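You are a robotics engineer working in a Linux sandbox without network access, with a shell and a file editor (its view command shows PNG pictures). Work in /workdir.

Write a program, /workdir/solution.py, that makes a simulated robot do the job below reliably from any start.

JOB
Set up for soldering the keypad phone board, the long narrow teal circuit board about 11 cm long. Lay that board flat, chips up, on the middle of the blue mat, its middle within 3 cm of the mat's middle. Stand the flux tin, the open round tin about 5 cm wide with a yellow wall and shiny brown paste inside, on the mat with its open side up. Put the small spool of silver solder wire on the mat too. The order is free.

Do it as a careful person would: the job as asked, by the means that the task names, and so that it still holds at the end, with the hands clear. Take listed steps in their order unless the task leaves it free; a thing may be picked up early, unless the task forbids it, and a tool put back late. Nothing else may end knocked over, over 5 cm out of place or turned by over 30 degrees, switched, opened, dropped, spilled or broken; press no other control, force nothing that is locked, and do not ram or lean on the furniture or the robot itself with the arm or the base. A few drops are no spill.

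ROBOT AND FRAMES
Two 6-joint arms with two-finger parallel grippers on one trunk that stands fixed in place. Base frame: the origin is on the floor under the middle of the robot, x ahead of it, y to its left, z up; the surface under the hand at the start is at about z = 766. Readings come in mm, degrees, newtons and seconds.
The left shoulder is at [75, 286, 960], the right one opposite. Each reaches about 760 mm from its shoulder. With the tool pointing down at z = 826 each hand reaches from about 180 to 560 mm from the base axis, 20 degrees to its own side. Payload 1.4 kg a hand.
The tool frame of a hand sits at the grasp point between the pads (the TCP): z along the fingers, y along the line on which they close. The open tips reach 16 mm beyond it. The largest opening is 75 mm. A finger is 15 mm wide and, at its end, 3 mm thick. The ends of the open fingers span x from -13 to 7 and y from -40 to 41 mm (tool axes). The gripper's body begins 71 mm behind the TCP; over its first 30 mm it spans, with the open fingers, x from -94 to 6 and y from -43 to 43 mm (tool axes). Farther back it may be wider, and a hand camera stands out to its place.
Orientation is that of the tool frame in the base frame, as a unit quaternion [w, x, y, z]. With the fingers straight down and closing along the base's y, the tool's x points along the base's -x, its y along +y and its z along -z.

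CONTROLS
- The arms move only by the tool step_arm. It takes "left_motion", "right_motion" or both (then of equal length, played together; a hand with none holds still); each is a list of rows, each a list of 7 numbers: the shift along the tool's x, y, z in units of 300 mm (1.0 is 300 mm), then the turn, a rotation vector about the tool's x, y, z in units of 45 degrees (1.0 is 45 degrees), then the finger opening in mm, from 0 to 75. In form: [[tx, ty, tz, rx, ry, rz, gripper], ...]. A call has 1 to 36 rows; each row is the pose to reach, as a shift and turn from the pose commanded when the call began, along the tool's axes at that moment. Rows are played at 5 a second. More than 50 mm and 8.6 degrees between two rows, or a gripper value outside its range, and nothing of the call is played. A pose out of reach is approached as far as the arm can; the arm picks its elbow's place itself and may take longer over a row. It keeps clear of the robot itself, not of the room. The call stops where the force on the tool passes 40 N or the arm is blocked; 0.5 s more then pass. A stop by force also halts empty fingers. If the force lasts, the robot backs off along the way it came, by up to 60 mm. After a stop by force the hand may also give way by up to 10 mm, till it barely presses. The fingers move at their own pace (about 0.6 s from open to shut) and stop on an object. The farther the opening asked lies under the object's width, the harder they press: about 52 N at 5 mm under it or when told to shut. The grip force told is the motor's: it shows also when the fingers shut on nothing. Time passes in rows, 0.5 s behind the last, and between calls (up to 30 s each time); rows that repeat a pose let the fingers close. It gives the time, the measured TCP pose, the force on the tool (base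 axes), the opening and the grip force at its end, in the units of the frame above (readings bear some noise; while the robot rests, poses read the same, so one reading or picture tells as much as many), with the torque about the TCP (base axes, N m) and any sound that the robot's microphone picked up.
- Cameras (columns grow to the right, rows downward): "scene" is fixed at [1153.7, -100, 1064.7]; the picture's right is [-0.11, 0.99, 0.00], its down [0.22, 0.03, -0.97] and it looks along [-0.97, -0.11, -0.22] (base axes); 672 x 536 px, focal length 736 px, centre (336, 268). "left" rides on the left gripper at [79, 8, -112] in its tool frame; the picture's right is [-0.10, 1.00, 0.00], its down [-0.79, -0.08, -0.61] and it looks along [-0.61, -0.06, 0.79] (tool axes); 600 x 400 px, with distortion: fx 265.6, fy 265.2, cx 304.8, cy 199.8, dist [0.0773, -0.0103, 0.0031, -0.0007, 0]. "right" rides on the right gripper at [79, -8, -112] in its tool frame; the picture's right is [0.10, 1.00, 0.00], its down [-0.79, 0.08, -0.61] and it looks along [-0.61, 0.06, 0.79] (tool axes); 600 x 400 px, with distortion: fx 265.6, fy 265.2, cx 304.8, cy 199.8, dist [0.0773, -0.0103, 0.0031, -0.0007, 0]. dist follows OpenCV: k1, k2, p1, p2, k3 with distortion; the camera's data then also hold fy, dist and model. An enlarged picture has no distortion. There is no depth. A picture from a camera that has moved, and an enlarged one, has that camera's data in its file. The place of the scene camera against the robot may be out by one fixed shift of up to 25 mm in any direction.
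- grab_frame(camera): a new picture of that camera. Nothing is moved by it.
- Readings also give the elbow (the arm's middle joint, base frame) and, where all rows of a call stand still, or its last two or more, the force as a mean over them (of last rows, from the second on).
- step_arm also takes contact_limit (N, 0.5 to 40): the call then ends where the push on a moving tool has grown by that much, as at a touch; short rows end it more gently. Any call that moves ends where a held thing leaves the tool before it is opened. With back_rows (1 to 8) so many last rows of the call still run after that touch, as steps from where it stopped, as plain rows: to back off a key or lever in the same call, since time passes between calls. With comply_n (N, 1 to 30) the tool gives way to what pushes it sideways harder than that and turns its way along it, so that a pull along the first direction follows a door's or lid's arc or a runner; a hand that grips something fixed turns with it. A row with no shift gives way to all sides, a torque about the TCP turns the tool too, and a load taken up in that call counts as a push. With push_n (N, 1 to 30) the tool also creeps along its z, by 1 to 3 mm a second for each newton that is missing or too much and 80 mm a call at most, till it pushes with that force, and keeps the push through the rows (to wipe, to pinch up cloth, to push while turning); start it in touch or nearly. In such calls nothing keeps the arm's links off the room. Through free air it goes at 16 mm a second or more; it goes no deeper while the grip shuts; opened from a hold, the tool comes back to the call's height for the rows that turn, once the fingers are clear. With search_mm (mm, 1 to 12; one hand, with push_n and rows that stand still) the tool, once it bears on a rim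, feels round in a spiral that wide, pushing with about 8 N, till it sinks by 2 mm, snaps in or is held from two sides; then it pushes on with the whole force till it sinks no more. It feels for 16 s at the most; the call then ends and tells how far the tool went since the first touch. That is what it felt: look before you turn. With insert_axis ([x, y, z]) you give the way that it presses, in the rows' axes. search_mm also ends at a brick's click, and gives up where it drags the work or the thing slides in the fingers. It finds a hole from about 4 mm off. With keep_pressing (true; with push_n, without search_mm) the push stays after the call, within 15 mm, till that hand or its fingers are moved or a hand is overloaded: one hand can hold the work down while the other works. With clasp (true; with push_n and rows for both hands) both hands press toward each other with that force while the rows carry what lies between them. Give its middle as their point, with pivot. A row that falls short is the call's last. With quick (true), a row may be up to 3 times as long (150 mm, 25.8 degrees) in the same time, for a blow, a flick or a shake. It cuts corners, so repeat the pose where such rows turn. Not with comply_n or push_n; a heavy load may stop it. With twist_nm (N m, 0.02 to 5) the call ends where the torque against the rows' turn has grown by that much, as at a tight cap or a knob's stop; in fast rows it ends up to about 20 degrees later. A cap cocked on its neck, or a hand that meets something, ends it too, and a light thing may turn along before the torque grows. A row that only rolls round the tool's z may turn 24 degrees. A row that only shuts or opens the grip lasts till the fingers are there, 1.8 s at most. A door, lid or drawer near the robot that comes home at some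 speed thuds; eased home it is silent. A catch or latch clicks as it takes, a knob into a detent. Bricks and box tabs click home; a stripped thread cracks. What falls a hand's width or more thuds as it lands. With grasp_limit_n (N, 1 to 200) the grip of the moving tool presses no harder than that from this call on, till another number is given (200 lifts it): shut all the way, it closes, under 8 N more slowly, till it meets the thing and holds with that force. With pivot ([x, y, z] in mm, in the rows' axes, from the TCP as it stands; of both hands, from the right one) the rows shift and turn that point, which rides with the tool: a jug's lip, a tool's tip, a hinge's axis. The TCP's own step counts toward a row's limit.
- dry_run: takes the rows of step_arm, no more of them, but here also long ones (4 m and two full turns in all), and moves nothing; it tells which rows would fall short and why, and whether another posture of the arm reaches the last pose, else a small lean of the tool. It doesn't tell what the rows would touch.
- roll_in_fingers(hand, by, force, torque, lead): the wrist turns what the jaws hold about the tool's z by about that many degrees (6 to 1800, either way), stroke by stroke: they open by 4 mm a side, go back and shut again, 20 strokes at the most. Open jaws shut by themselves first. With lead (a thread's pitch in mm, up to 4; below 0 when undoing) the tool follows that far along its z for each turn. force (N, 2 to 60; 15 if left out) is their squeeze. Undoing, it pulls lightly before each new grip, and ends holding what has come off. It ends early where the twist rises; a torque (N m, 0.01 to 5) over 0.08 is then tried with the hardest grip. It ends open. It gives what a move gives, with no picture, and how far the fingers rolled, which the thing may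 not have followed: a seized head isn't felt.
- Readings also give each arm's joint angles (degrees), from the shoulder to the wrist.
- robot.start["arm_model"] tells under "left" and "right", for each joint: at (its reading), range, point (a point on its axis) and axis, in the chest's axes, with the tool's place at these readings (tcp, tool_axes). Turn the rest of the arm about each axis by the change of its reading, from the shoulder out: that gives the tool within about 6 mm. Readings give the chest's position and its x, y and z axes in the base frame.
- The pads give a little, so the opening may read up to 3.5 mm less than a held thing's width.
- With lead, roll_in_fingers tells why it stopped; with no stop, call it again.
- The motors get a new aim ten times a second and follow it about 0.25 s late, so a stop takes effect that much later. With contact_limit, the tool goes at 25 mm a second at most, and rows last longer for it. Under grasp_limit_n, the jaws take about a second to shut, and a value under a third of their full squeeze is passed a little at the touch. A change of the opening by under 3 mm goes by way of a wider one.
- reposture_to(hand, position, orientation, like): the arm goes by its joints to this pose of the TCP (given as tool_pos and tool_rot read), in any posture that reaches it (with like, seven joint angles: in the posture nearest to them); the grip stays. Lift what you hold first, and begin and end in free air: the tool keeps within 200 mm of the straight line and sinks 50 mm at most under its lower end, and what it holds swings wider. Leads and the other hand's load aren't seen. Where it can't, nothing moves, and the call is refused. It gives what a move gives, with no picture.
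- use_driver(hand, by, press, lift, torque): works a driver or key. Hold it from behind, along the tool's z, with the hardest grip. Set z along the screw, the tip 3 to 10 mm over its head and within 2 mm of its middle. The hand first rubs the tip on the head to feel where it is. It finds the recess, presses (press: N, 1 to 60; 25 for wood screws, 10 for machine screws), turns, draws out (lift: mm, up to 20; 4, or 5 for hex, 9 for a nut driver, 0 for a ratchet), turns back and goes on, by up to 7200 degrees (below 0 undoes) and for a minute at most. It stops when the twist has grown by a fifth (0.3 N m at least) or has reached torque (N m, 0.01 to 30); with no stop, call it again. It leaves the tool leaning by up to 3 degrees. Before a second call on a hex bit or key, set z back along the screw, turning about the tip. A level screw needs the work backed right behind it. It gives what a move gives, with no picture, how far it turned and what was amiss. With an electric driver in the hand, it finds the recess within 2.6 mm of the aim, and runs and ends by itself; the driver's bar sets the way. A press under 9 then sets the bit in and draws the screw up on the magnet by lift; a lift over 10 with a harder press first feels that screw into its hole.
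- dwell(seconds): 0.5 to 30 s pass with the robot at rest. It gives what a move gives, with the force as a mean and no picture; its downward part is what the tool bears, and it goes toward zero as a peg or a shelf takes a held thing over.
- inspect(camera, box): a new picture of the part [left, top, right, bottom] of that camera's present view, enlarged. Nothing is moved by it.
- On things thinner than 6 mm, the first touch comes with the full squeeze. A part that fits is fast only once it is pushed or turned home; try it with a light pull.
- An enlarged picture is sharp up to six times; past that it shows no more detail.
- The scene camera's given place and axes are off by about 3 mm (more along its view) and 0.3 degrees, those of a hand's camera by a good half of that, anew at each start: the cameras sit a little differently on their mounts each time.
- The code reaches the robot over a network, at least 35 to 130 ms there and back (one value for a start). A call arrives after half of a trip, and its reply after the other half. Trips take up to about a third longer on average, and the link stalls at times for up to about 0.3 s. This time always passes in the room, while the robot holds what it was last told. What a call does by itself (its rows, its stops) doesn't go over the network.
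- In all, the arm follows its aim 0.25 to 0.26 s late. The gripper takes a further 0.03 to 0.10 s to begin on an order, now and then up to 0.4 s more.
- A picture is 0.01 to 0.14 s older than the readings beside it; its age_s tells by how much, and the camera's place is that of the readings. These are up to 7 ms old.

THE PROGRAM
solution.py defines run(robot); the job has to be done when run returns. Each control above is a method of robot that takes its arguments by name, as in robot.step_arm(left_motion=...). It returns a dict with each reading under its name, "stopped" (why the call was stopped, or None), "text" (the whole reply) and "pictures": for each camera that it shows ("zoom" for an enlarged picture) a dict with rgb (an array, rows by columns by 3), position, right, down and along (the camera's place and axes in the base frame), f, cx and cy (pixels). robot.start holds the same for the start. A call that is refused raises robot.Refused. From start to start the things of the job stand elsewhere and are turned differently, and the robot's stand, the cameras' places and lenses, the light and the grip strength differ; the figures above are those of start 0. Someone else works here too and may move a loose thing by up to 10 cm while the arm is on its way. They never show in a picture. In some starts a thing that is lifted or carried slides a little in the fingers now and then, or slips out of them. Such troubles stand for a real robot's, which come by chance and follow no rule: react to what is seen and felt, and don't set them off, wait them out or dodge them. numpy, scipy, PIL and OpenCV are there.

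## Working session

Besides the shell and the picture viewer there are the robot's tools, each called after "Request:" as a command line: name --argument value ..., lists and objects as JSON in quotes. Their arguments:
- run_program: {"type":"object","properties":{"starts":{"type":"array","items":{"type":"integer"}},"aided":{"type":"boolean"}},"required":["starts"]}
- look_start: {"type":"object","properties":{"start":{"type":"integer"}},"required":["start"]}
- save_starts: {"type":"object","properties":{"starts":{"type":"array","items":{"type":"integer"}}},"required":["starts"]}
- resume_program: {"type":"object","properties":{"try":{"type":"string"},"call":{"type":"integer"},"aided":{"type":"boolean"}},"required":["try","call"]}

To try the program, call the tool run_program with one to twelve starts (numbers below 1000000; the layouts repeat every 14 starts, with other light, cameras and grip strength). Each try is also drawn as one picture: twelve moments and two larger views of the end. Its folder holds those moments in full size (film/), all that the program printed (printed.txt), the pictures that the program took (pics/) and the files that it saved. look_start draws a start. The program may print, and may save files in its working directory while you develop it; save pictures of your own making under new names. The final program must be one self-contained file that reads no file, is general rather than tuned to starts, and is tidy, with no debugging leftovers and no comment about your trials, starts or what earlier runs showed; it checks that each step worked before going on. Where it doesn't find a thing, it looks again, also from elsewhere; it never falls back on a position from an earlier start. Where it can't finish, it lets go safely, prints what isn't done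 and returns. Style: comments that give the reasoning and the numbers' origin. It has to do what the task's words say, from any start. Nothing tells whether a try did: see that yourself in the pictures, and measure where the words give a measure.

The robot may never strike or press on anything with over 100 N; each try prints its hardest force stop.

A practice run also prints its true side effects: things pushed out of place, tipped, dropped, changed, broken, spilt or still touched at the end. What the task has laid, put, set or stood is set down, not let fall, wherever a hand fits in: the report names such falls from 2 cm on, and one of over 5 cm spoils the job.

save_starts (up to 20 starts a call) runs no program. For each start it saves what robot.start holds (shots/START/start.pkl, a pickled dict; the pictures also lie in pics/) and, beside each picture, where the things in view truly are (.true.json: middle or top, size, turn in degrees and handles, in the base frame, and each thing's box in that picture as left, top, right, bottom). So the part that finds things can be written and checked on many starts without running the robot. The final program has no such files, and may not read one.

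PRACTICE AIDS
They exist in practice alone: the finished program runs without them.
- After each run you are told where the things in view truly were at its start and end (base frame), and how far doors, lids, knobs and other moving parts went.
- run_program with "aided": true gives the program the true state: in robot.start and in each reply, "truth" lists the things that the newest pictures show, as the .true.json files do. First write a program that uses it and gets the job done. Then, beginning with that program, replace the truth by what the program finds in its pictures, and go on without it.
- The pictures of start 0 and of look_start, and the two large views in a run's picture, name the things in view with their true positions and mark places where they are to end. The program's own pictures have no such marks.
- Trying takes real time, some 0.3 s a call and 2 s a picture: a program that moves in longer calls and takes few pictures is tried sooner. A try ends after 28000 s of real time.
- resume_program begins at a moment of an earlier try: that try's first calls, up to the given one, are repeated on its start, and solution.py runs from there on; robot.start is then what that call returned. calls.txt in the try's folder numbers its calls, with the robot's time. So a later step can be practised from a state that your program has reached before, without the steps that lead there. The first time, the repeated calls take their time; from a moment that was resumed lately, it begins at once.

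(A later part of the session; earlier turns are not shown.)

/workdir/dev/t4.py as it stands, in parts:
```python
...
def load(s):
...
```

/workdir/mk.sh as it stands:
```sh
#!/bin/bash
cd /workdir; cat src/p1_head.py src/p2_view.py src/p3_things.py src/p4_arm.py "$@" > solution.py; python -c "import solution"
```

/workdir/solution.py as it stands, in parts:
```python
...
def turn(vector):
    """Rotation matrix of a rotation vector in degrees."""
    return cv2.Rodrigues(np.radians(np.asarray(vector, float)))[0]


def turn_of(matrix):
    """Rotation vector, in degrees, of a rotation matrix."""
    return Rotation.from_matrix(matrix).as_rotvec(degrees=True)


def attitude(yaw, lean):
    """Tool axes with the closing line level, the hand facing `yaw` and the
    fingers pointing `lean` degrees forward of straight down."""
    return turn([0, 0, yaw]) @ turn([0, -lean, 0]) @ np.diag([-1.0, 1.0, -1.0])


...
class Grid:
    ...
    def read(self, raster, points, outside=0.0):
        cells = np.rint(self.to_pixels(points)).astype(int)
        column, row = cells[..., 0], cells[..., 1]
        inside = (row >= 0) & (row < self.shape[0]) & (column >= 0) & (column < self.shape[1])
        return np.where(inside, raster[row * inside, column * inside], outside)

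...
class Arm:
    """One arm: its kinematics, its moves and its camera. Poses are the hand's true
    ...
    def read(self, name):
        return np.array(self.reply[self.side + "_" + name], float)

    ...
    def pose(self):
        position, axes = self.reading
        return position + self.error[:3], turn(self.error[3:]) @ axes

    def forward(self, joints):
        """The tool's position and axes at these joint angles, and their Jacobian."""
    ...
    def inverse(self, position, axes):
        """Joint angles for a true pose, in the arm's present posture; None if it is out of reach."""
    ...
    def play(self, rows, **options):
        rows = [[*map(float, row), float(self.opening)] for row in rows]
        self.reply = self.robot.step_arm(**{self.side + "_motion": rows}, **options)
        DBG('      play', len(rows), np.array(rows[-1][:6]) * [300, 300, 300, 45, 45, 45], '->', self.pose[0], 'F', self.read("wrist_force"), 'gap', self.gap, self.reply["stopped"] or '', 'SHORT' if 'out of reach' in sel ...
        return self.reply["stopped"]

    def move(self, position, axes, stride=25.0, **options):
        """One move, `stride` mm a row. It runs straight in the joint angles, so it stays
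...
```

```bash
cd /workdir/runs; cat > /workdir/dev/lg.sh <<'E'
#!/bin/bash
grep -v picture $1/log.txt | sed -e 's/np.float64//g; s/array//g; s/  */ /g; s/\[ /[/g' | cut -c1-170 | awk '/survey/{s=1} s' | grep -v 'gap 7[45]' | grep -v None$ | grep -v ' fit '
E
chmod +x /workdir/dev/lg.sh; ../dev/lg.sh 006_start5 | awk '/plan flux/{s=1} s'; echo ======; ../dev/lg.sh 006_start2 | head -24;  echo ======; ../dev/lg.sh 006_start6 | head -24
```

```text
 37 plan flux tin (([369.6, 81.2, 766. , 0. ]), Grasp(turn=30, lean=9, opening=68.0), ([401.4, -13.8, 770. , 30. ]), (11.0), (11.996898651123047))
 37 play 12 [58.8 157.4 108.8 -3.5 1.3 -24.5] -> [368.9 79.2 845. ] F [-5.7 -7.5 -0.9] gap 67.8 
 37 play 3 [2.3 1.1 9.4 0. 1.1 -0.6] -> [368.8 79.8 834.5] F [-5.1 -5.5 0.4] gap 67.8 
 37 look True (71, 86) [-7.6 2.1 -0.5 -0.3 -3. -2.6] [369.6 81.2 766. 0. ] 0.94
 37 play 4 [4.9 0.2 28.9 -0.1 0.8 -0.4] -> [367.5 80.6 804.7] F [-2.7 -3.8 0.6] gap 67.8 
 37 look True (55, 63) [-7.5 1.8 -0.6 -0.3 -3. -2.6] [369.6 81.2 766. 0. ] 0.94
 37 play 6 [2.6 -0.9 19. 0.2 0.1 -0.3] -> [368.3 81. 787.3] F [-1.3 -0.8 0.7] gap 67.8 
 37 play 3 [1.5 -0.5 1.7 0.2 0.1 0.5] -> [367.8 80.7 783.6] F [-1.7 -1.3 1.2] gap 67.8 
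 37 play 3 [0.5 -0.4 -1.9 0.1 0.2 0.2] -> [367.9 80.7 783.7] F [1. 0.8 0.9] gap 67.8 
 37 play 3 [0.6 -0.3 -1.8 0.1 0.2 0.1] -> [367.7 80.3 783.8] F [4.7 4.8 1.5] gap 67.8 
 37 play 3 [0.2 -0.1 -1.6 0. 0.3 0.1] -> [364.2 76.5 785.4] F [-3.2 -3.5 0.4] gap 67.8 
 37 play 4 [0. 0. 0. 0. 0. 0.] -> [364.2 76.5 785.4] F [-4. -3.6 -0.6] gap 67.8 
 37 play 9 [-4.9 1.3 -50.3 -0. -0. 0. ] -> [361.9 73.6 824.3] F [-0.4 -2.1 -2.1] gap 67.8 
 37 play 4 [-4.3 1.4 -11.4 -0.4 -1.4 -0.1] -> [363.7 77.1 836.2] F [0.4 -0.1 -1.9] gap 67.8 
 44 survey [502.4 -129.4] [-7.3 1.9 1.8 -0.9 -2.5 -2.1] [([501.9, -126.7, 770.5, 20.5]), ([369.1, 80.5, 767. , 0. ]), ([433.5, 89.3, 766.5, 5.9])]
 45 plan solder spool (([433.5, 89.3, 766.5, 5.9]), Grasp(turn=0, lean=18, opening=61.0), ([488.2, -8.2, 770. , 5.9]), (11.0), (10.590700149536133))
 45 play 11 [-9.3 164.1 111.7 -0.5 -9.5 -0.1] -> [429.1 89.1 850.2] F [-3.7 -2.9 0.3] gap 61.9 
 45 play 3 [3.8 -0.6 11.2 0.9 0.7 -0. ] -> [430.2 89.2 836.7] F [0.1 0. -0.1] gap 61.9 
 46 look True (71, 84) [-8.4 3. 0.8 0. -2.8 -2.4] [433.5 88.9 766. 1.2] 0.42
 46 play 3 [4.8 -1.7 14.5 2.1 0.3 3.6] -> [429.7 90. 825.3] F [-0.9 -1.4 1.4] gap 61.9 
 46 play 3 [2.4 -1.1 4.4 0.4 0.3 -0.1] -> [426. 86.1 809.9] F [-0.2 -1.3 -0.4] gap 61.9 
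 46 play 3 [-5.3 2.4 -9.5 -0.6 -0.8 0.2] -> [429.6 88.6 822. ] F [-0.5 0.2 -0.1] gap 61.9 
 46 look True (64, 75) [-8.3 2.8 0.5 0.1 -2.8 -2.4] [433.9 90. 766. 7.5] 0.48
 46 play 11 [9.6 1. 31.9 -2.1 0.5 -6. ] -> [430.7 91.5 792.9] F [1.9 2. 0.1] gap 61.9 
 46 play 4 [3.2 -1.9 3.8 -0.1 0.8 -0.4] -> [428.7 88.5 784.2] F [2.2 2.2 1.1] gap 61.9 
 46 play 3 [-1.5 0.7 -3.9 -0.2 -0.1 0.3] -> [427.2 88.4 785.6] F [1.8 2. -0.1] gap 61.9 
 46 play 3 [-2.6 0.6 -2.2 -0.2 -0.4 0.2] -> [429.2 89.4 790. ] F [-1.6 -2.5 0.2] gap 61.9 
 46 play 3 [0.6 -0.1 1.5 0.2 0.1 0.1] -> [430. 90.5 793.5] F [-3.3 -3.5 -0.1] gap 61.9 
 46 play 4 [0. 0. 0. 0. 0. 0.] -> [430. 90.5 793.5] F [-2.6 -3.7 0.4] gap 61.9 
 46 play 4 [0. 0. 0. 0. 0. 0.] -> [430.1 90.5 793.5] F [-3.3 -3.2 0.8] gap 61.9 
======
 26 survey [450.4 -128.8] [-6.4 1. -2. -0.5 -1.4 2.5] [([442.5, -29.6, 770.5, 0.6]), ([322.8, 67.9, 765.5, 0. ]), ([410.8, 79.1, 766. , 91.5])]
 27 plan keypad phone board (([442.5, -29.6, 770.5, 0.6]), Grasp(turn=0, lean=0, opening=59.0), ([447.8, -124.4, 770. , 10.6]), (11.0), (11.996898651123047))
 27 play 8 [-71.7 52. 107.3 -0.8 1. 7.2] -> [444.1 -31. 844.9] F [-11.3 -7.9 -0.3] gap 58.9 
 27 play 3 [1.6 1.2 8.9 0.6 0.7 -0. ] -> [445.6 -29.5 839.5] F [0.5 -0.3 1.5] gap 58.9 
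 27 play 3 [3.1 -0.3 3.5 0.7 0.7 -0. ] -> [440.9 -30.1 832.8] F [-3.3 -2.2 0.1] gap 58.9 
 28 look True (88, 106) [-5.6 -0.9 -3.1 -0.4 -1.8 2.3] [442.5 -29.6 770. 0.6] 0.75
 28 play 4 [-2. 2.3 34.7 -0.2 -0.3 -0.4] -> [444.6 -28.6 800.2] F [-1.2 -0.8 1.5] gap 58.9 
 28 play 3 [2. -1. 3.3 0. -0.1 -0. ] -> [438.2 -30.1 787.6] F [1.8 0.6 -0.2] gap 58.9 
 28 play 3 [-3.9 0.6 -9.6 -0.6 -0.9 0.3] -> [438.8 -30.8 789.6] F [2.2 0.6 -1.7] gap 58.9 
 28 play 3 [-3.3 1.4 -7.5 -0.4 -0.7 -0.1] -> [443. -28.3 799. ] F [-0.5 0.1 -1.3] gap 58.9 
 28 play 3 [0.4 -1.3 2. 0. 0.3 -0. ] -> [443.7 -28.9 798.2] F [7.4 4.2 -0.7] gap 58.9 
 28 look True (56, 64) [-7. 0.4 -3.7 -0.5 -1.6 2.5] [442.5 -29.6 770. 0.1] 0.76
 28 play 4 [-0.3 -2.1 7.6 0.2 0.2 0.5] -> [443.6 -27.8 795.4] F [3.2 3. 0.6] gap 58.9 
 28 play 4 [1. -1.9 5.4 0.2 0.4 0.5] -> [441.5 -30.1 789.2] F [3.2 2.8 -0.5] gap 58.9 
 28 play 5 [-1.1 0.5 6. 0.1 -0. 0.3] -> [442.8 -29.7 788.6] F [-2.6 -0.5 -0.8] gap 58.9 
 28 down 2.6 -0.8
 28 play 4 [0. 0. 0. 0. 0. 0.] -> [443.4 -30.5 786.5] F [3.7 2.9 1. ] gap 0.0 
 28 play 4 [0. 0. 0. 0. 0. 0.] -> [443.3 -30.5 786.6] F [3.6 2.8 1.7] gap 0.0 
 28 play 9 [1.1 0.3 -49.4 -0. -0. 0. ] -> [440.8 -31.2 825.8] F [2.8 2.4 -2. ] gap 0.0 
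 28 play 4 [-2.1 0.8 -10.3 -0.6 -0.8 0.2] -> [443.8 -31. 836.4] F [-2.3 0. -1.9] gap 0.0 
 33 survey [450.9 -130. ] [-6.8 2. -1.8 -0.5 -1.6 2.4] [([442.1, -28.8, 770.5, 0.1]), ([322.8, 68.3, 765.5, 0. ]), ([410.5, 79.2, 766.5, 90.3])]
 35 plan flux tin (([322.8, 68.3, 765.5, 0. ]), Grasp(turn=60, lean=9, opening=68.0), ([346.4, -13.8, 770. , 0. ]), (11.0), (11.0))
 35 play 14 [47.9 142.2 121.2 -4.1 -7.8 -54.9] -> [322.1 64.2 839. ] F [-2.1 -3.6 0.8] gap 67.8 
 35 play 3 [-0.7 1.4 4.3 -0. 0. -0.6] -> [322.7 67.4 835.9] F [0.1 -2.6 1.3] gap 67.8 
======
 27 survey [503.8 -126.4] [-5.8 1.8 0.3 -0.6 -1.2 1.7] [([495.4, -26.5, 770.5, 0.6]), ([405.2, 70.6, 766. , 0. ]), ([464. , 81.8, 766.5, 91.5])]
 29 plan keypad phone board (([495.4, -26.5, 770.5, 0.6]), Grasp(turn=0, lean=12, opening=59.0), ([502.7, -123.9, 770. , 20.6]), (11.0), (13.39689826965332))
 29 play 9 [-70.2 28.1 123.6 0.3 -5.2 6.3] -> [490. -23.1 840. ] F [0.7 0.5 0.9] gap 58.9 
 29 play 3 [-1.5 -3.5 3.1 0.9 -0.1 -0.1] -> [491.1 -26.6 836.3] F [-4.9 -2.3 -1.3] gap 58.9 
 29 look True (99, 109) [-6.7 1.8 0. -0.6 -1.2 1.6] [495.8 -26.5 770. 0.6] 0.77
 29 play 4 [4.6 -0.2 37.7 -0.2 -0.2 -0.1] -> [493.6 -27. 800. ] F [0.2 1.4 1.3] gap 58.9 
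 29 play 3 [1.4 0.3 1.7 0. 0.4 -0.3] -> [493.9 -27. 799.1] F [-0.7 1.1 1.1] gap 58.9 
 29 look True (71, 79) [-6.9 1.1 0.2 -0.6 -1.3 1.6] [495.8 -26.5 770. 0.6] 0.75
 29 play 4 [2.9 0.9 7.8 0.1 0.6 -0.3] -> [491.5 -28.1 788. ] F [-5.9 -3.3 1.1] gap 58.9 
 29 play 3 [-1.5 1.5 -2.9 -0.5 -0.6 0.1] -> [492.7 -27.9 787.8] F [1.1 0. 1.3] gap 58.9 
 29 play 3 [-0.3 1.3 -3.3 -0.3 -0.2 0.3] -> [492.7 -27.6 787.8] F [4.4 2. 0.2] gap 58.9 
 29 play 3 [-0.4 1. -3.3 -0.1 -0.2 0.3] -> [491.3 -28.1 787.9] F [-1.4 -1.6 -0.8] gap 58.9 
 29 play 3 [-1.7 1.6 -3. -0.3 -0.5 0.1] -> [492.3 -27. 789.8] F [6.1 3. -0.7] gap 58.9 
 29 play 5 [1. 0.3 5.9 0. 0.1 0. ] -> [492.6 -26.6 789. ] F [-2.6 -2.1 0.1] gap 58.9 
 29 down 1.9 0.1
 29 play 4 [0. 0. 0. 0. 0. 0.] -> [493.7 -26.7 790.6] F [5.7 3.8 0.3] gap 0.1 
 29 play 4 [0. 0. 0. 0. 0. 0.] -> [493.7 -26.7 790.6] F [6.2 3.7 1.7] gap 0.1 
 29 play 8 [-8.8 0.7 -44.5 -0. -0. 0. ] -> [490.9 -28.3 825. ] F [-0.3 -1. -2.5] gap 0.1 
 29 play 4 [-4.7 1.7 -10.3 -0.6 -1. 0.1] -> [495. -25.4 842.2] F [-2.1 -1.7 -1.4] gap 0.1 
 35 survey [504.3 -126.8] [-5.6 1.5 -0.1 -0.6 -1.1 1.8] [([495.4, -22.4, 770.5, 0.1]), ([405.2, 69.8, 766. , 0. ]), ([464.5, 81.8, 765.5, 90.3])]
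 37 plan flux tin (([405.2, 69.8, 766. , 0. ]), Grasp(turn=30, lean=9, opening=68.0), ([402.8, -11.4, 770. , -90. ]), (11.0), (7.796899795532227))
 37 play 11 [36.9 141.7 108. -3.7 0.3 -24.2] -> [407.2 69.2 846.2] F [-1.2 -0.2 0.4] gap 67.7 
 37 play 3 [5.7 1. 10. 0.2 1.4 -1. ] -> [404.3 67. 835.7] F [-4.2 -5.3 -0.4] gap 67.7 
 37 look True (51, 63) [-4.1 -1.8 -2. -0.7 -1.5 1.4] [405.2 70.2 766. 0. ] 0.94
```

```bash
cd /workdir; cp solution.py dev/v1.py; cat > dev/x2.py <<'E'
import pickle
def DBG(*a): pass
def run(robot):
    L,A=Arm(robot,'left'),Arm(robot,'right')
    lp=L.pose[0]
    for p in ((lp[0]-20,lp[1],max(lp[2],1000)),(190,max(lp[1],120),1005),(180,300,1005)): L.move(np.array(p),attitude(0,0))
    LOG=[]; cmd=list(A.reading); play=A.play
    def logged(rows,**o):
        r=play(rows,**o); d=np.array(rows[-1])
        cmd[0]=cmd[0]+cmd[1]@d[:3]*300; cmd[1]=cmd[1]@turn(d[3:6]*45)
        LOG.append(dict(cmd=tuple(cmd),read=A.reading,q=A.joints,qc=A.inverse(*cmd),F=A.read('wrist_force'),M=A.read('ft_torque'),n=len(rows),tag=tag[0],t=A.reply['time'])); return r
    A.play=logged; tag=['go']
    rng=np.random.default_rng(0)
    def dq(d,n=2,still=2):
        q=A.inverse(*cmd); o,R,_=A.forward(q); rows=[]
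        for s in np.minimum(np.arange(1,n+still+1)/n,1):
            p,Rr,_=A.forward(q+d*s); rows.append(np.r_[R.T@(p-o)/300,turn_of(R.T@Rr)/45])
        A.play(rows)
    for p,R in (((430,60,880),attitude(20,25)),((430,-120,870),attitude(0,6))):
        tag[0]='go'; A.move(np.array(p,float),R)
        tag[0]='stair'
        sg=np.array([1,1,1,1,1,1.])
        for s in [1]*8+[-1]*12+[1]*8: dq(sg*s*0.4)
        tag[0]='big'; q0=A.inverse(*cmd)
        for k in range(14):
            dq(q0+rng.uniform(-3,3,6)-A.inverse(*cmd),n=(2,6)[k%2])
        tag[0]='still'
        for k in range(3): dq(np.zeros(6))
    pickle.dump((robot.start['arm_model'],LOG),open('log.pkl','wb'))
E
./mk.sh dev/x2.py
```

```text
(no output)
```

Request:
run_program --starts '[5,2]' --aided true

```text
start 5: the program ran to its end; ended at 148 s after 95 calls; force stops 0; side effects: none; picture: runs/007_start5/film.png
truly, at the start (base frame, mm): keypad phone board middle [501.0, -28.0, 771.0], turned -90.0 degrees; soldering mat middle [514.0, -128.0, 768.0], turned -83.0 degrees; flux tin middle [375.0, 81.0, 772.0], turned 171.0 degrees; solder spool middle [452.0, 92.0, 781.0], turned -173.0 degrees; hot air wand middle [382.0, 231.0, 902.0], turned -96.0 degrees; red test plug middle [381.0, 182.0, 811.0], turned -99.0 degrees; black test plug middle [371.0, 192.0, 805.0], turned -99.0 degrees; sim holder middle [400.0, -76.0, 772.0], turned -83.0 degrees; soldering iron middle [367.0, -187.0, 776.0], turned -23.0 degrees; shield can middle [424.0, -84.0, 772.0], turned -83.0 degrees; phone main board middle [422.0, -68.0, 771.0], turned -83.0 degrees; meter range dial middle [424.0, 193.0, 802.0], turned to -0.0 degrees (shut -120.0, open 120.0); iron temperature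 knob middle [351.0, 312.0, 849.0], turned to 0.0 degrees (shut -120.0, open 120.0); meter max button middle [458.0, 162.0, 802.0], slid to -0.0 (shut 0.0, open 2.0); meter hold button middle [466.0, 213.0, 798.0], slid to -0.0 (shut 0.0, open 2.0); multimeter middle [457.0, 186.0, 781.0], turned -99.0 degrees
truly, at the end (base frame, mm): keypad phone board middle [501.0, -28.0, 771.0], turned -90.0 degrees; soldering mat middle [514.0, -128.0, 768.0], turned -83.0 degrees; flux tin middle [375.0, 81.0, 772.0], turned 171.0 degrees; solder spool middle [452.0, 92.0, 781.0], turned -173.0 degrees; shield can middle [424.0, -84.0, 772.0], turned -83.0 degrees; sim holder middle [400.0, -76.0, 772.0], turned -83.0 degrees; phone main board middle [422.0, -68.0, 771.0], turned -83.0 degrees; soldering iron middle [367.0, -187.0, 776.0], turned -23.0 degrees; dirty usb cable middle [453.0, -267.0, 771.0]; red backing film middle [465.0, -290.0, 770.0], turned -90.0 degrees; round opening pick middle [445.0, -300.0, 770.0], turned -90.0 degrees; contact eraser middle [566.0, -227.0, 773.0], turned -90.0 degrees; cleaning toothbrush middle [585.0, -204.0, 777.0], turned -73.0 degrees; desoldering braid reel middle [617.0, -112.0, 775.0], turned -90.0 degrees; beige usb cable middle [365.0, -292.0, 706.0]; iron temperature knob middle [351.0, 312.0, 849.0], turned to 0.0 degrees (shut -120.0, open 120.0)
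truly, parts that move: meter range dial turns from -120 (shut) to 120 (open) degrees: -0 at the start, -0 to -0 on the way, -0 at the end; iron temperature knob turns from -120 (shut) to 120 (open) degrees: 0 at the start, 0 to 0 on the way, 0 at the end; meter max button slides from 0 (shut) to 2 (open) mm: -0 at the start, -0 to -0 on the way, -0 at the end; meter hold button slides from 0 (shut) to 2 (open) mm: -0 at the start, -0 to -0 on the way, -0 at the end; iron switch slides from 0 (shut) to 12 (open) mm: -0 at the start, -0 to -0 on the way, -0 at the end; air flow knob turns from -120 (shut) to 120 (open) degrees: -120 at the start, -120 to -120 on the way, -120 at the end; hot air temperature knob turns from -120 (shut) to 120 (open) degrees: -120 at the start, -120 to -120 on the way, -120 at the end; hot air switch slides from 0 (shut) to 12 (open) mm: -0 at the start, -0 to -0 on the way, -0 at the end

start 2: the program ran to its end; ended at 153 s after 95 calls; force stops 0; side effects: none; picture: runs/007_start2/film.png
truly, at the start (base frame, mm): keypad phone board middle [451.0, -28.0, 771.0], turned -90.0 degrees; soldering mat middle [464.0, -128.0, 768.0], turned -83.0 degrees; flux tin middle [331.0, 69.0, 772.0], turned 167.0 degrees; solder spool middle [419.0, 93.0, 781.0], turned -90.0 degrees; hot air wand middle [332.0, 231.0, 902.0], turned -96.0 degrees; red test plug middle [331.0, 182.0, 811.0], turned -99.0 degrees; black test plug middle [321.0, 192.0, 805.0], turned -99.0 degrees; meter range dial middle [374.0, 193.0, 802.0], turned to -0.0 degrees (shut -120.0, open 120.0); meter max button middle [408.0, 162.0, 802.0], slid to -0.0 (shut 0.0, open 2.0); iron temperature knob middle [301.0, 312.0, 849.0],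 turned to 0.0 degrees (shut -120.0, open 120.0); meter hold button middle [416.0, 213.0, 798.0], slid to -0.0 (shut 0.0, open 2.0); multimeter middle [407.0, 186.0, 781.0], turned -99.0 degrees; soldering iron middle [317.0, -187.0, 776.0], turned -23.0 degrees; iron switch middle [304.0, 311.0, 801.0], slid to -0.0 (shut 0.0, open 12.0); sim holder middle [350.0, -76.0, 772.0], turned -83.0 degrees; shield can middle [374.0, -84.0, 772.0], turned -83.0 degrees
truly, at the end (base frame, mm): keypad phone board middle [451.0, -28.0, 771.0], turned -90.0 degrees; soldering mat middle [464.0, -128.0, 768.0], turned -83.0 degrees; flux tin middle [331.0, 69.0, 772.0], turned 167.0 degrees; solder spool middle [419.0, 93.0, 781.0], turned -90.0 degrees; shield can middle [374.0, -84.0, 772.0], turned -83.0 degrees; phone main board middle [372.0, -67.0, 771.0], turned -83.0 degrees; sim holder middle [350.0, -76.0, 772.0], turned -83.0 degrees; soldering iron middle [317.0, -187.0, 776.0], turned -23.0 degrees; dirty usb cable middle [403.0, -267.0, 771.0]; desoldering braid reel middle [567.0, -112.0, 775.0], turned -90.0 degrees; cleaning toothbrush middle [535.0, -204.0, 777.0], turned -73.0 degrees; contact eraser middle [516.0, -227.0, 773.0], turned -90.0 degrees; red backing film middle [415.0, -290.0, 770.0], turned -90.0 degrees; round opening pick middle [395.0, -300.0, 770.0], turned -90.0 degrees; hot air wand middle [332.0, 231.0, 902.0], turned -96.0 degrees; iron temperature knob middle [301.0, 312.0, 849.0], turned to 0.0 degrees (shut -120.0, open 120.0)
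truly, parts that move: meter range dial turns from -120 (shut) to 120 (open) degrees: -0 at the start, -0 to -0 on the way, -0 at the end; meter max button slides from 0 (shut) to 2 (open) mm: -0 at the start, -0 to -0 on the way, -0 at the end; iron temperature knob turns from -120 (shut) to 120 (open) degrees: 0 at the start, 0 to 0 on the way, 0 at the end; meter hold button slides from 0 (shut) to 2 (open) mm: -0 at the start, -0 to -0 on the way, -0 at the end; iron switch slides from 0 (shut) to 12 (open) mm: -0 at the start, -0 to -0 on the way, -0 at the end; air flow knob turns from -120 (shut) to 120 (open) degrees: -120 at the start, -120 to -120 on the way, -120 at the end; hot air switch slides from 0 (shut) to 12 (open) mm: -0 at the start, -0 to -0 on the way, -0 at the end
```

```bash
cd /workdir; cat > dev/a2.py <<'E'
import pickle,numpy as np,cv2
W,H=310,215
img=np.full((4*H,6*W,3),255,'u1')
for r,s in enumerate((5,2)):
    m,L=pickle.load(open(f'runs/007_start{s}/log.pkl','rb'))
    n=len(L)//2
    for h in (0,1):
        E=[e for e in L[h*n:(h+1)*n] if e['qc'] is not None]
        q=np.array([e['q'] for e in E]); c=np.array([e['qc'] for e in E]); print(s,h,len(E),q[0])
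        for j in range(6):
            x0,y0=j*W,(2*r+h)*H+H//2
            for g in (-2,-1,0,1,2): cv2.line(img,(x0,y0-int(g*45)),(x0+W-8,y0-int(g*45)),(200,200,200) if g else (0,0,0))
            P=[(x0+5+int(k*6.4),y0-int((c[k,j]-q[k,j])*45)) for k in range(len(E))]
            cv2.polylines(img,[np.int32(P)],False,(150,150,150))
            for k,p in enumerate(P):
                d=q[k,j]-q[k-1,j] if k else 0
                cv2.circle(img,p,3,(0,0,255) if d>0.15 else (255,0,0) if d<-0.15 else (0,160,0),-1)
cv2.imwrite('view/a.png',img)
print(m['right']['range'])
E
python dev/a2.py
```

```text
5 0 46 [ 45.5  44.9  64.5  47.8 100.2  23.9]
5 1 46 [24.6 38.1 77.8 58.4 92.3 24.1]
2 0 46 [ 45.4  44.6  65.   47.5 100.3  23.6]
2 1 46 [24.8 37.8 78.3 57.9 92.4 24.2]
[[-148.0, 173.0], [-88.0, 118.0], [0.0, 0.0], [2.0, 175.0], [-88.0, 88.0], [2.0, 178.0], [-118.0, 118.0]]
```

View /workdir/view/a.png

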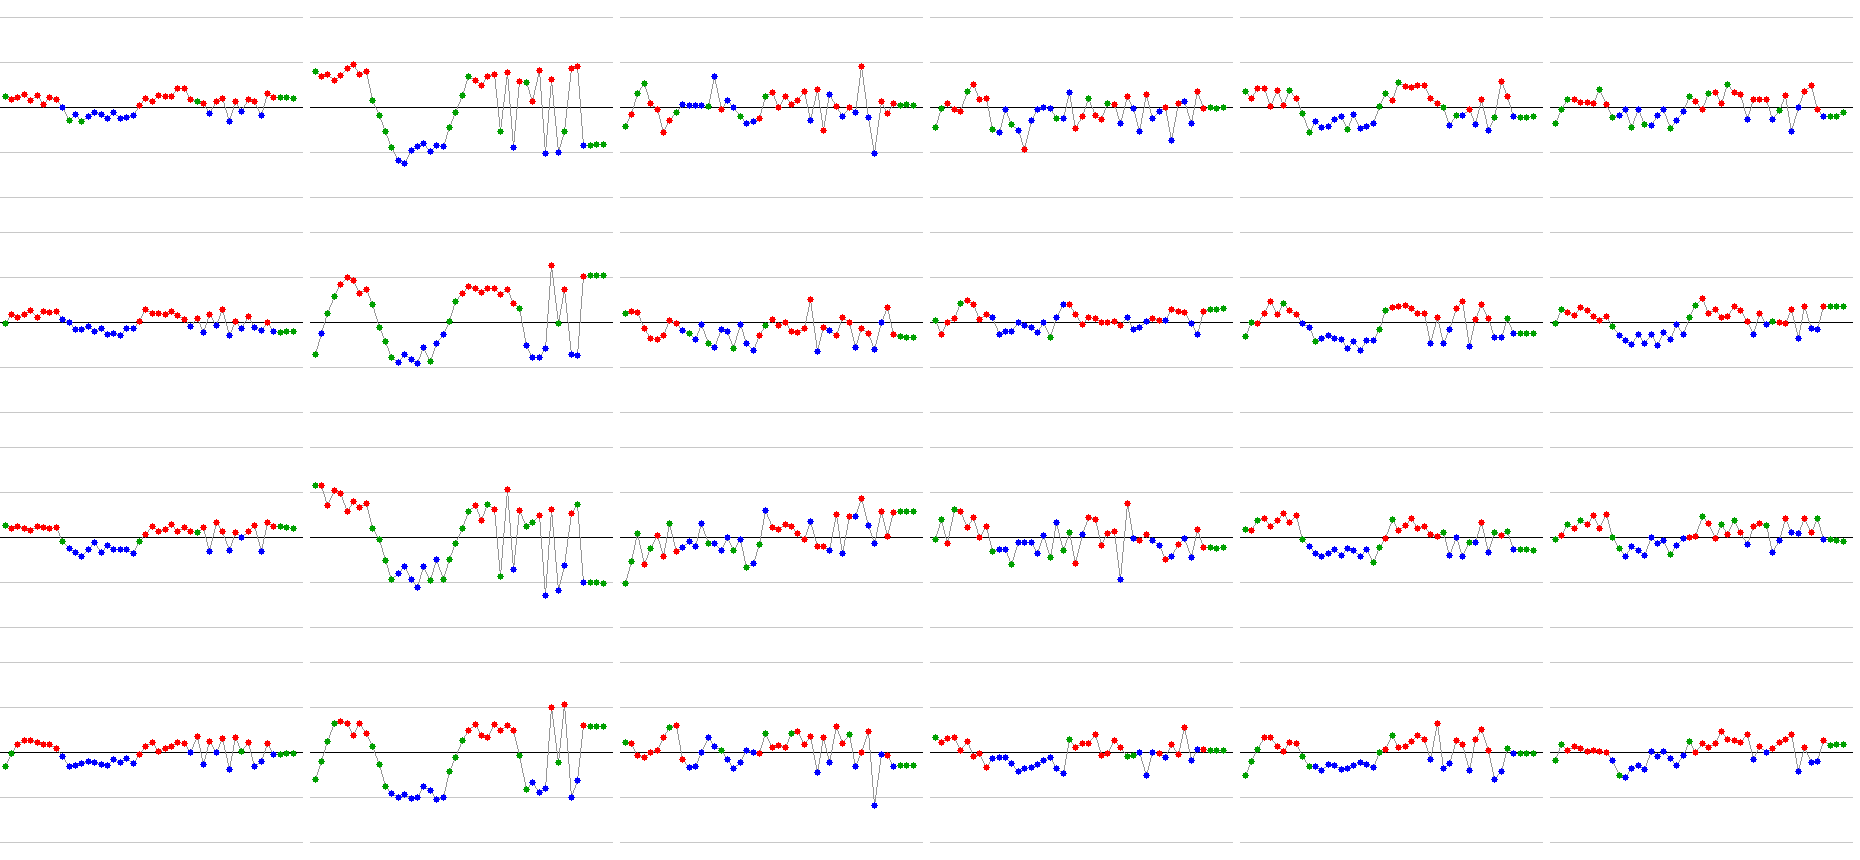

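```bash
cd /workdir/runs; for s in 1 2 3 6 11; do echo == $s; ../dev/lg.sh 006_start$s | grep -E 'plan solder|survey' | tail -4 | cut -c1-175; done; python -c "
import cv2,numpy as np,glob
I=[cv2.imread(sorted(glob.glob(f'006_start{s}/map*.png'))[-1])[80:440] for s in (2,3,6,11)]
cv2.imwrite('/workdir/view/a.png',np.vstack([np.hstack([i[:,100:560],i[:,760:1220]]) for i in I]))"
```

```text
== 1
 35 survey [453.4 -129.9] [-5.3 1.8 0.6 0.4 -0.9 0.2] [([448.6, -126. , 770.5, 10.5]), ([330.4, 52.9, 766. , 0. ]), ([414.2, 78.6, 766. , 90. ])]
 44 survey [453.1 -129.1] [-5.1 1.6 0.8 0.4 -0.9 0.3] [([449. , -126. , 770.5, 10.5]), ([354.4, -13.2, 770. , 0. ]), ([414.8, 79. , 765.5, 90. ])]
 45 plan solder spool (([414.8, 79. , 765.5, 90. ]), Grasp(turn=0, lean=12, opening=61.0), ([445.4, -8.9, 770. , 90. ]), (11.0), (30.78759765625))
 52 survey [453.7 -128.9] [-4.8 1.7 1.4 0.4 -0.7 0.3] [([449.4, -126. , 770.5, 10.5]), ([354.8, -12.8, 770. , 0. ]), ([448.4, -10. , 770. , 90. ])]
== 2
 41 survey [450.7 -129. ] [-6.2 1.7 -2. -0.5 -1.6 2.5] [([442.5, -29.2, 770.5, 0.6]), ([348.3, -13.8, 770. , 0. ]), ([410.9, 78.9, 766.5, 90.3])]
 43 plan solder spool (([410.9, 78.9, 766.5, 90.3]), Grasp(turn=0, lean=12, opening=61.0), ([514.9, -69. , 770. , 90.3]), (11.0), (12.599998474121094))
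 50 survey [452. -130.1] [-4.8 1.5 -1.9 -0.6 -1.5 2.4] [([443.2, -29.2, 770.5, 0.6]), ([349.3, -14. , 770.5, 0. ]), ([517.5, -69.4, 770. , 89.1])]
 57 survey [451.8 -130. ] [-5.3 1.5 -1.6 -0.6 -1.4 2.4] [([448.8, -125.3, 770.5, 10.6]), ([349. , -13.4, 770. , 0. ]), ([517.9, -62.2, 770. , 90.3])]
== 3
 42 survey [502.5 -177.8] [-6.4 1.6 2.3 1.7 -0.4 1.3] [([494.5, -78.2, 770.5, 0.5]), ([396.3, -63.2, 770.5, 30. ]), ([463.3, 30.5, 766. , 90.3])]
 44 plan solder spool (([463.3, 30.5, 766. , 90.3]), Grasp(turn=0, lean=15, opening=61.0), ([425.7, -230.4, 770. , 60.3]), (39.0), (12.984498977661133))
 50 survey [502.4 -177.7] [-6.4 2.3 1.9 1.6 -0.4 1.2] [([494.5, -78.2, 770.5, 0.5]), ([396.4, -63.1, 770. , 30. ]), ([426.2, -231.3, 770.5, 61.5])]
 58 survey [502.9 -177.7] [-6. 1.9 1.8 1.7 -0.4 1.2] [([500.2, -176.8, 770.5, 20.5]), ([396.7, -63.2, 770.5, 30. ]), ([430.3, -225.3, 770.5, 62.6])]
== 6
 43 survey [503.6 -126.9] [-6.7 1.9 0.1 -0.7 -1.2 1.9] [([494.6, -22.4, 770.5, 0.1]), ([405.8, -10.7, 770. , -90. ]), ([463.6, 81.8, 765. , 91.5])]
 45 plan solder spool (([463.6, 81.8, 765. , 91.5]), Grasp(turn=0, lean=24, opening=61.0), ([430.3, -179.8, 770. , 61.5]), (39.0), (14.78759765625))
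 52 survey [503.9 -126.4] [-6. 2. 0.4 -0.7 -1.1 1.7] [([495. , -22.2, 771. , 0.1]), ([406.4, -9.8, 769.5, -90. ]), ([429.7, -180.7, 770.5, 61.5])]
 61 survey [504. -126.7] [-6. 1.6 -0.2 -0.7 -1.1 1.7] [([499.3, -125.9, 770. , 20.1]), ([406.4, -10.2, 769.5, -90. ]), ([429.9, -181.3, 770. , 60.3])]
== 11
 34 survey [454.7 -173.5] [-2. 0.7 -4. -4. 2. 4.1] [([451.2, -173.7, 770.5, 11. ]), ([304.3, 10.9, 765.5, 0. ]), ([432.4, 36.8, 766.5, 173.8])]
 43 survey [454.6 -174.1] [-2.5 0.4 -3.4 -3.9 1.9 4.1] [([451.2, -174.1, 770.5, 10.6]), ([355.6, -60.1, 769.5, 60. ]), ([432.1, 36.6, 767.5, 173.8])]
 44 plan solder spool (([432.1, 36.6, 767.5, 173.8]), Grasp(turn=180, lean=9, opening=61.0), ([452.7, -52.5, 770. , 173.8]), (11.0), (9.0))
 52 survey [455.8 -174.1] [-1.7 1.1 -3.4 -4. 1.9 4.1] [([451.9, -174.1, 770.5, 11. ]), ([356.7, -60.1, 769.5, 60. ]), ([459.9, -56.2, 771. , 172.3])]
```

View /workdir/view/a.png

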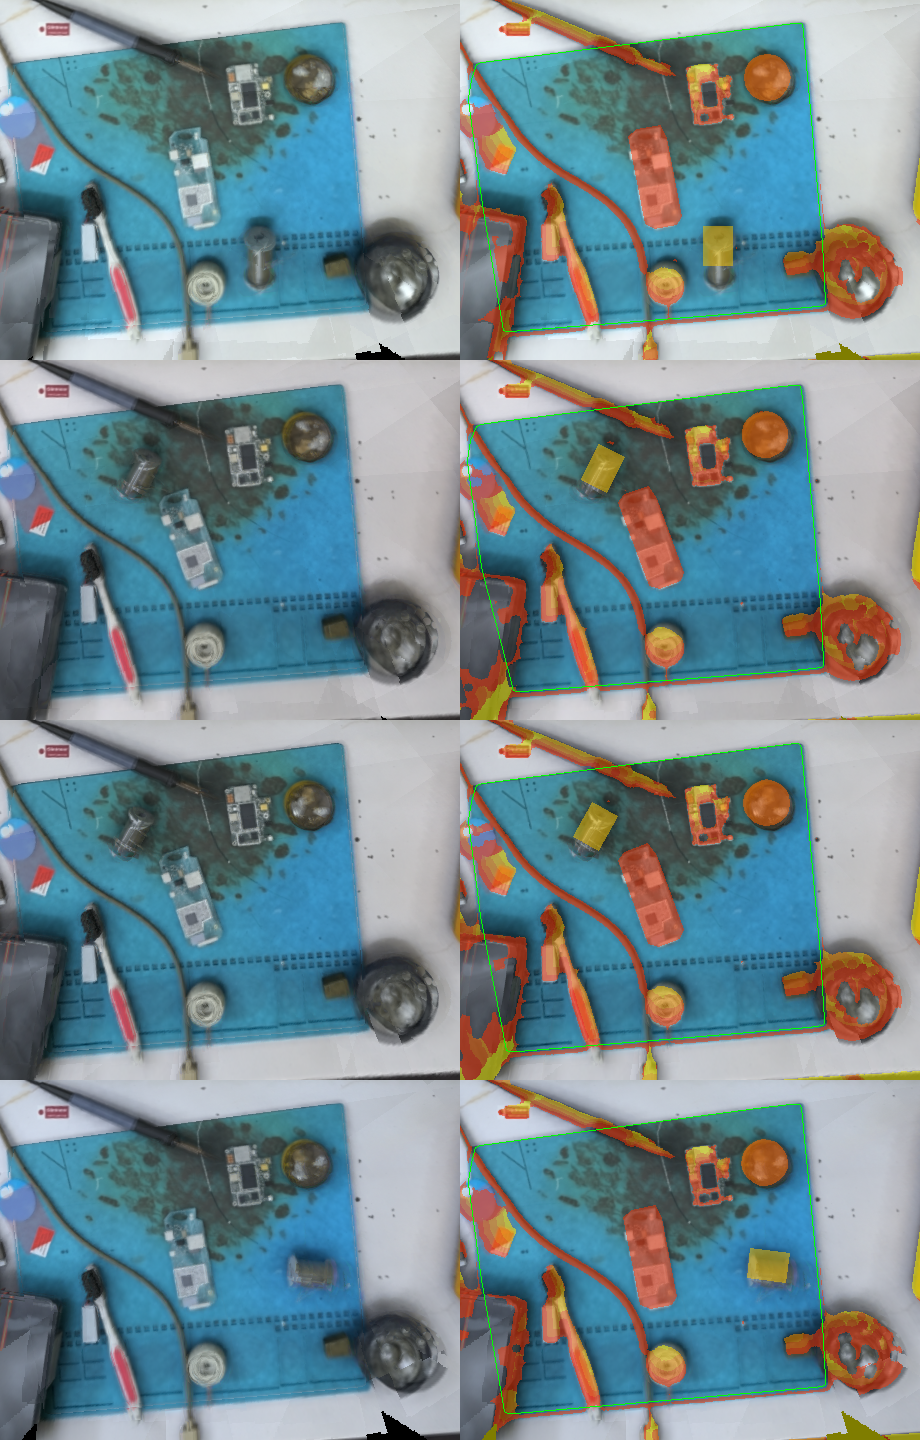

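```bash
cd /workdir; cat > dev/x3.py <<'E'
import pickle
def DBG(*a): pass
BAND=np.array([0.18,0.8,0.12,0.12,0.28,0.2])
def run(robot):
    L,A=Arm(robot,'left'),Arm(robot,'right')
    lp=L.pose[0]
    for p in ((lp[0]-20,lp[1],max(lp[2],1000)),(190,max(lp[1],120),1005),(180,300,1005)): L.move(np.array(p),attitude(0,0))
    lead=[np.zeros(6)]; LOG=[]
    def move(p,R,mode,stride):
        q,g=A.joints,A.inverse(p,R)
        way=np.sign(g-q)*(np.abs(g-q)>0.1)
        new={'none':lead[0],'max':np.where(way*lead[0]<BAND*np.abs(way),way*BAND,lead[0]),'abs':way*BAND}[mode]
        o,S,_=A.forward(q+lead[0]); n=int(np.clip(np.ceil(np.linalg.norm(p-A.pose[0])/stride),1,34)); rows=[]
        if stride<5: n=max(n,4)
        for s in np.minimum(np.arange(1,n+3)/n,1):
            a,Rr,_=A.forward(q+new+(g-q)*s); rows.append(np.r_[S.T@(a-o)/300,turn_of(S.T@Rr)/45])
        p0=A.pose[0]; A.play(rows); raw=g+new-A.joints; lead[0]=np.clip(raw,-BAND-.5,BAND+.5)
        LOG.append((mode,stride,p-p0,A.pose[0]-p,turn_of(A.pose[1]@R.T),raw,way))
    rng=np.random.default_rng(0)
    p,R=np.array((420,50,880.)),attitude(30,28)
    move(p,R,'abs',12); LOG.clear()
    for mode,stride in (('none',8),('max',8),('abs',8),('max',2),('abs',2)):
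        for k in range(26): move(p+rng.uniform(-1,1,3)*[4,4,12],R,mode,stride)
    pickle.dump(LOG,open('log.pkl','wb'))
    np.set_printoptions(precision=1,suppress=True)
    for i in range(5):
        E=LOG[26*i:26*i+26]; e=np.array([x[3] for x in E]); print(E[0][:2],np.sqrt((e**2).mean(0)),np.abs(e).max(0),np.array([x[4] for x in E]).std(0),np.array([x[5] for x in E]).mean(0)*10)
E
./mk.sh dev/x3.py
```

```text
(no output)
```

Request:
run_program --starts '[5,6]' --aided true

```text
start 5: the program ran to its end; ended at 226 s after 134 calls; force stops 0; side effects: none; picture: runs/008_start5/film.png
truly, at the start (base frame, mm): keypad phone board middle [501.0, -28.0, 771.0], turned -90.0 degrees; soldering mat middle [514.0, -128.0, 768.0], turned -83.0 degrees; flux tin middle [375.0, 81.0, 772.0], turned 171.0 degrees; solder spool middle [452.0, 92.0, 781.0], turned -173.0 degrees; hot air wand middle [382.0, 231.0, 902.0], turned -96.0 degrees; red test plug middle [381.0, 182.0, 811.0], turned -99.0 degrees; black test plug middle [371.0, 192.0, 805.0], turned -99.0 degrees; sim holder middle [400.0, -76.0, 772.0], turned -83.0 degrees; soldering iron middle [367.0, -187.0, 776.0], turned -23.0 degrees; shield can middle [424.0, -84.0, 772.0], turned -83.0 degrees; phone main board middle [422.0, -68.0, 771.0], turned -83.0 degrees; meter range dial middle [424.0, 193.0, 802.0], turned to -0.0 degrees (shut -120.0, open 120.0); iron temperature knob middle [351.0, 312.0, 849.0], turned to 0.0 degrees (shut -120.0, open 120.0); meter max button middle [458.0, 162.0, 802.0], slid to -0.0 (shut 0.0, open 2.0); meter hold button middle [466.0, 213.0, 798.0], slid to -0.0 (shut 0.0, open 2.0); multimeter middle [457.0, 186.0, 781.0],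 turned -99.0 degrees
truly, at the end (base frame, mm): keypad phone board middle [501.0, -28.0, 771.0], turned -90.0 degrees; soldering mat middle [514.0, -128.0, 768.0], turned -83.0 degrees; flux tin middle [375.0, 81.0, 772.0], turned 171.0 degrees; solder spool middle [452.0, 92.0, 781.0], turned -173.0 degrees; meter max button middle [458.0, 162.0, 802.0], slid to -0.0 (shut 0.0, open 2.0); red test plug middle [381.0, 182.0, 811.0], turned -99.0 degrees; meter range dial middle [424.0, 193.0, 802.0], turned to -0.0 degrees (shut -120.0, open 120.0); black test plug middle [371.0, 192.0, 805.0], turned -99.0 degrees; phone main board middle [422.0, -68.0, 771.0], turned -83.0 degrees; multimeter middle [457.0, 186.0, 781.0], turned -99.0 degrees; sim holder middle [400.0, -76.0, 772.0], turned -83.0 degrees; hot air wand middle [382.0, 231.0, 902.0], turned -96.0 degrees; shield can middle [424.0, -84.0, 772.0], turned -83.0 degrees; meter hold button middle [466.0, 213.0, 798.0], slid to -0.0 (shut 0.0, open 2.0); speaker driver middle [589.0, 67.0, 778.0], turned -90.0 degrees; brass heat sink middle [590.0, 16.0, 774.0], turned -90.0 degrees
truly, parts that move: meter range dial turns from -120 (shut) to 120 (open) degrees: -0 at the start, -0 to -0 on the way, -0 at the end; iron temperature knob turns from -120 (shut) to 120 (open) degrees: 0 at the start, 0 to 0 on the way, 0 at the end; meter max button slides from 0 (shut) to 2 (open) mm: -0 at the start, -0 to -0 on the way, -0 at the end; meter hold button slides from 0 (shut) to 2 (open) mm: -0 at the start, -0 to -0 on the way, -0 at the end; iron switch slides from 0 (shut) to 12 (open) mm: -0 at the start, -0 to -0 on the way, -0 at the end; air flow knob turns from -120 (shut) to 120 (open) degrees: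 -120 at the start, -120 to -120 on the way, -120 at the end; hot air temperature knob turns from -120 (shut) to 120 (open) degrees: -120 at the start, -120 to -120 on the way, -120 at the end; hot air switch slides from 0 (shut) to 12 (open) mm: -0 at the start, -0 to -0 on the way, -0 at the end
('none', 8) [1.6 1.6 6. ] [ 3.7  3.3 11.7] [0.4 0.4 0.1] [-0.2 -0.1 -2.   0.2  0.6 -0.7]
('max', 8) [1.1 1.  2. ] [2.4 2.7 4.3] [0.3 0.3 0.1] [ 0.1  0.3  2.5 -1.6  0.6 -0.5]
('abs', 8) [1.2 1.1 2.2] [3.9 2.5 6.5] [0.2 0.2 0.2] [-0.3 -1.7 -0.2  0.5  0.2 -0.5]
('max', 2) [1.  1.  2.4] [2.3 2.2 4.2] [0.2 0.2 0.1] [ 0.2 -1.3 -0.   0.6  1.1 -0.5]
('abs', 2) [0.9 1.  2.3] [2.  2.4 4.4] [0.2 0.2 0.1] [ 0.8  1.5 -0.9  1.4  1.8 -0.8]

start 6: the program ran to its end; ended at 237 s after 134 calls; force stops 0; side effects: none; picture: runs/008_start6/film.png
truly, at the start (base frame, mm): keypad phone board middle [501.0, -28.0, 771.0], turned -90.0 degrees; soldering mat middle [514.0, -128.0, 768.0], turned -83.0 degrees; flux tin middle [410.0, 69.0, 772.0], turned 87.0 degrees; solder spool middle [469.0, 93.0, 781.0], turned -90.0 degrees; hot air wand middle [382.0, 231.0, 902.0], turned -96.0 degrees; red test plug middle [381.0, 182.0, 811.0], turned -99.0 degrees; black test plug middle [371.0, 192.0, 805.0], turned -99.0 degrees; meter range dial middle [424.0, 193.0, 802.0], turned to -0.0 degrees (shut -120.0, open 120.0); meter max button middle [458.0, 162.0, 802.0], slid to -0.0 (shut 0.0, open 2.0); iron temperature knob middle [351.0, 312.0, 849.0], turned to 0.0 degrees (shut -120.0, open 120.0); soldering iron middle [367.0, -187.0, 776.0], turned -23.0 degrees; multimeter middle [457.0, 186.0, 781.0], turned -99.0 degrees; meter hold button middle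 [466.0, 213.0, 798.0], slid to -0.0 (shut 0.0, open 2.0); iron switch middle [354.0, 311.0, 801.0], slid to -0.0 (shut 0.0, open 12.0); sim holder middle [400.0, -76.0, 772.0], turned -83.0 degrees; shield can middle [424.0, -84.0, 772.0], turned -83.0 degrees
truly, at the end (base frame, mm): keypad phone board middle [501.0, -28.0, 771.0], turned -90.0 degrees; soldering mat middle [514.0, -128.0, 768.0], turned -83.0 degrees; flux tin middle [410.0, 69.0, 772.0], turned 87.0 degrees; solder spool middle [469.0, 93.0, 781.0], turned -90.0 degrees; meter max button middle [458.0, 162.0, 802.0], slid to -0.0 (shut 0.0, open 2.0); red test plug middle [381.0, 182.0, 811.0], turned -99.0 degrees; meter range dial middle [424.0, 193.0, 802.0], turned to -0.0 degrees (shut -120.0, open 120.0); black test plug middle [371.0, 192.0, 805.0], turned -99.0 degrees; phone main board middle [422.0, -68.0, 771.0], turned -83.0 degrees; sim holder middle [400.0, -76.0, 772.0], turned -83.0 degrees; multimeter middle [457.0, 186.0, 781.0], turned -99.0 degrees; shield can middle [424.0, -84.0, 772.0], turned -83.0 degrees; hot air wand middle [382.0, 231.0, 902.0], turned -96.0 degrees; meter hold button middle [466.0, 213.0, 798.0], slid to -0.0 (shut 0.0, open 2.0); speaker driver middle [589.0, 67.0, 778.0], turned -90.0 degrees; brass heat sink middle [590.0, 16.0, 774.0], turned -90.0 degrees
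truly, parts that move: meter range dial turns from -120 (shut) to 120 (open) degrees: -0 at the start, -0 to -0 on the way, -0 at the end; meter max button slides from 0 (shut) to 2 (open) mm: -0 at the start, -0 to -0 on the way, -0 at the end; iron temperature knob turns from -120 (shut) to 120 (open) degrees: 0 at the start, 0 to 0 on the way, 0 at the end; meter hold button slides from 0 (shut) to 2 (open) mm: -0 at the start, -0 to -0 on the way, -0 at the end; iron switch slides from 0 (shut) to 12 (open) mm: -0 at the start, -0 to -0 on the way, -0 at the end; air flow knob turns from -120 (shut) to 120 (open) degrees: -120 at the start, -120 to -120 on the way, -120 at the end; hot air switch slides from 0 (shut) to 12 (open) mm: -0 at the start, -0 to -0 on the way, -0 at the end
('none', 8) [1.7 2.6 7.3] [ 3.1  5.6 13.2] [0.6 0.5 0.2] [-0.1 -0.9 -2.4  1.7  1.7  0.2]
('max', 8) [1.4 1.3 2.4] [3.2 3.  5. ] [0.3 0.3 0.2] [ 0.   0.5 -0.2  1.3  1.4 -0. ]
('abs', 8) [1.5 1.4 2.8] [4.1 2.9 5.5] [0.3 0.3 0.1] [-0.4 -0.7  0.2  0.4  0.7 -0.3]
('max', 2) [0.9 1.2 3. ] [2.1 3.  5.7] [0.3 0.3 0.2] [-0.6  1.4  0.4 -0.1  0.5 -0.1]
('abs', 2) [1.3 1.3 2.4] [2.8 2.6 4.6] [0.3 0.2 0.2] [ 0.3  2.4 -0.8  2.   1.6 -0.1]
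```

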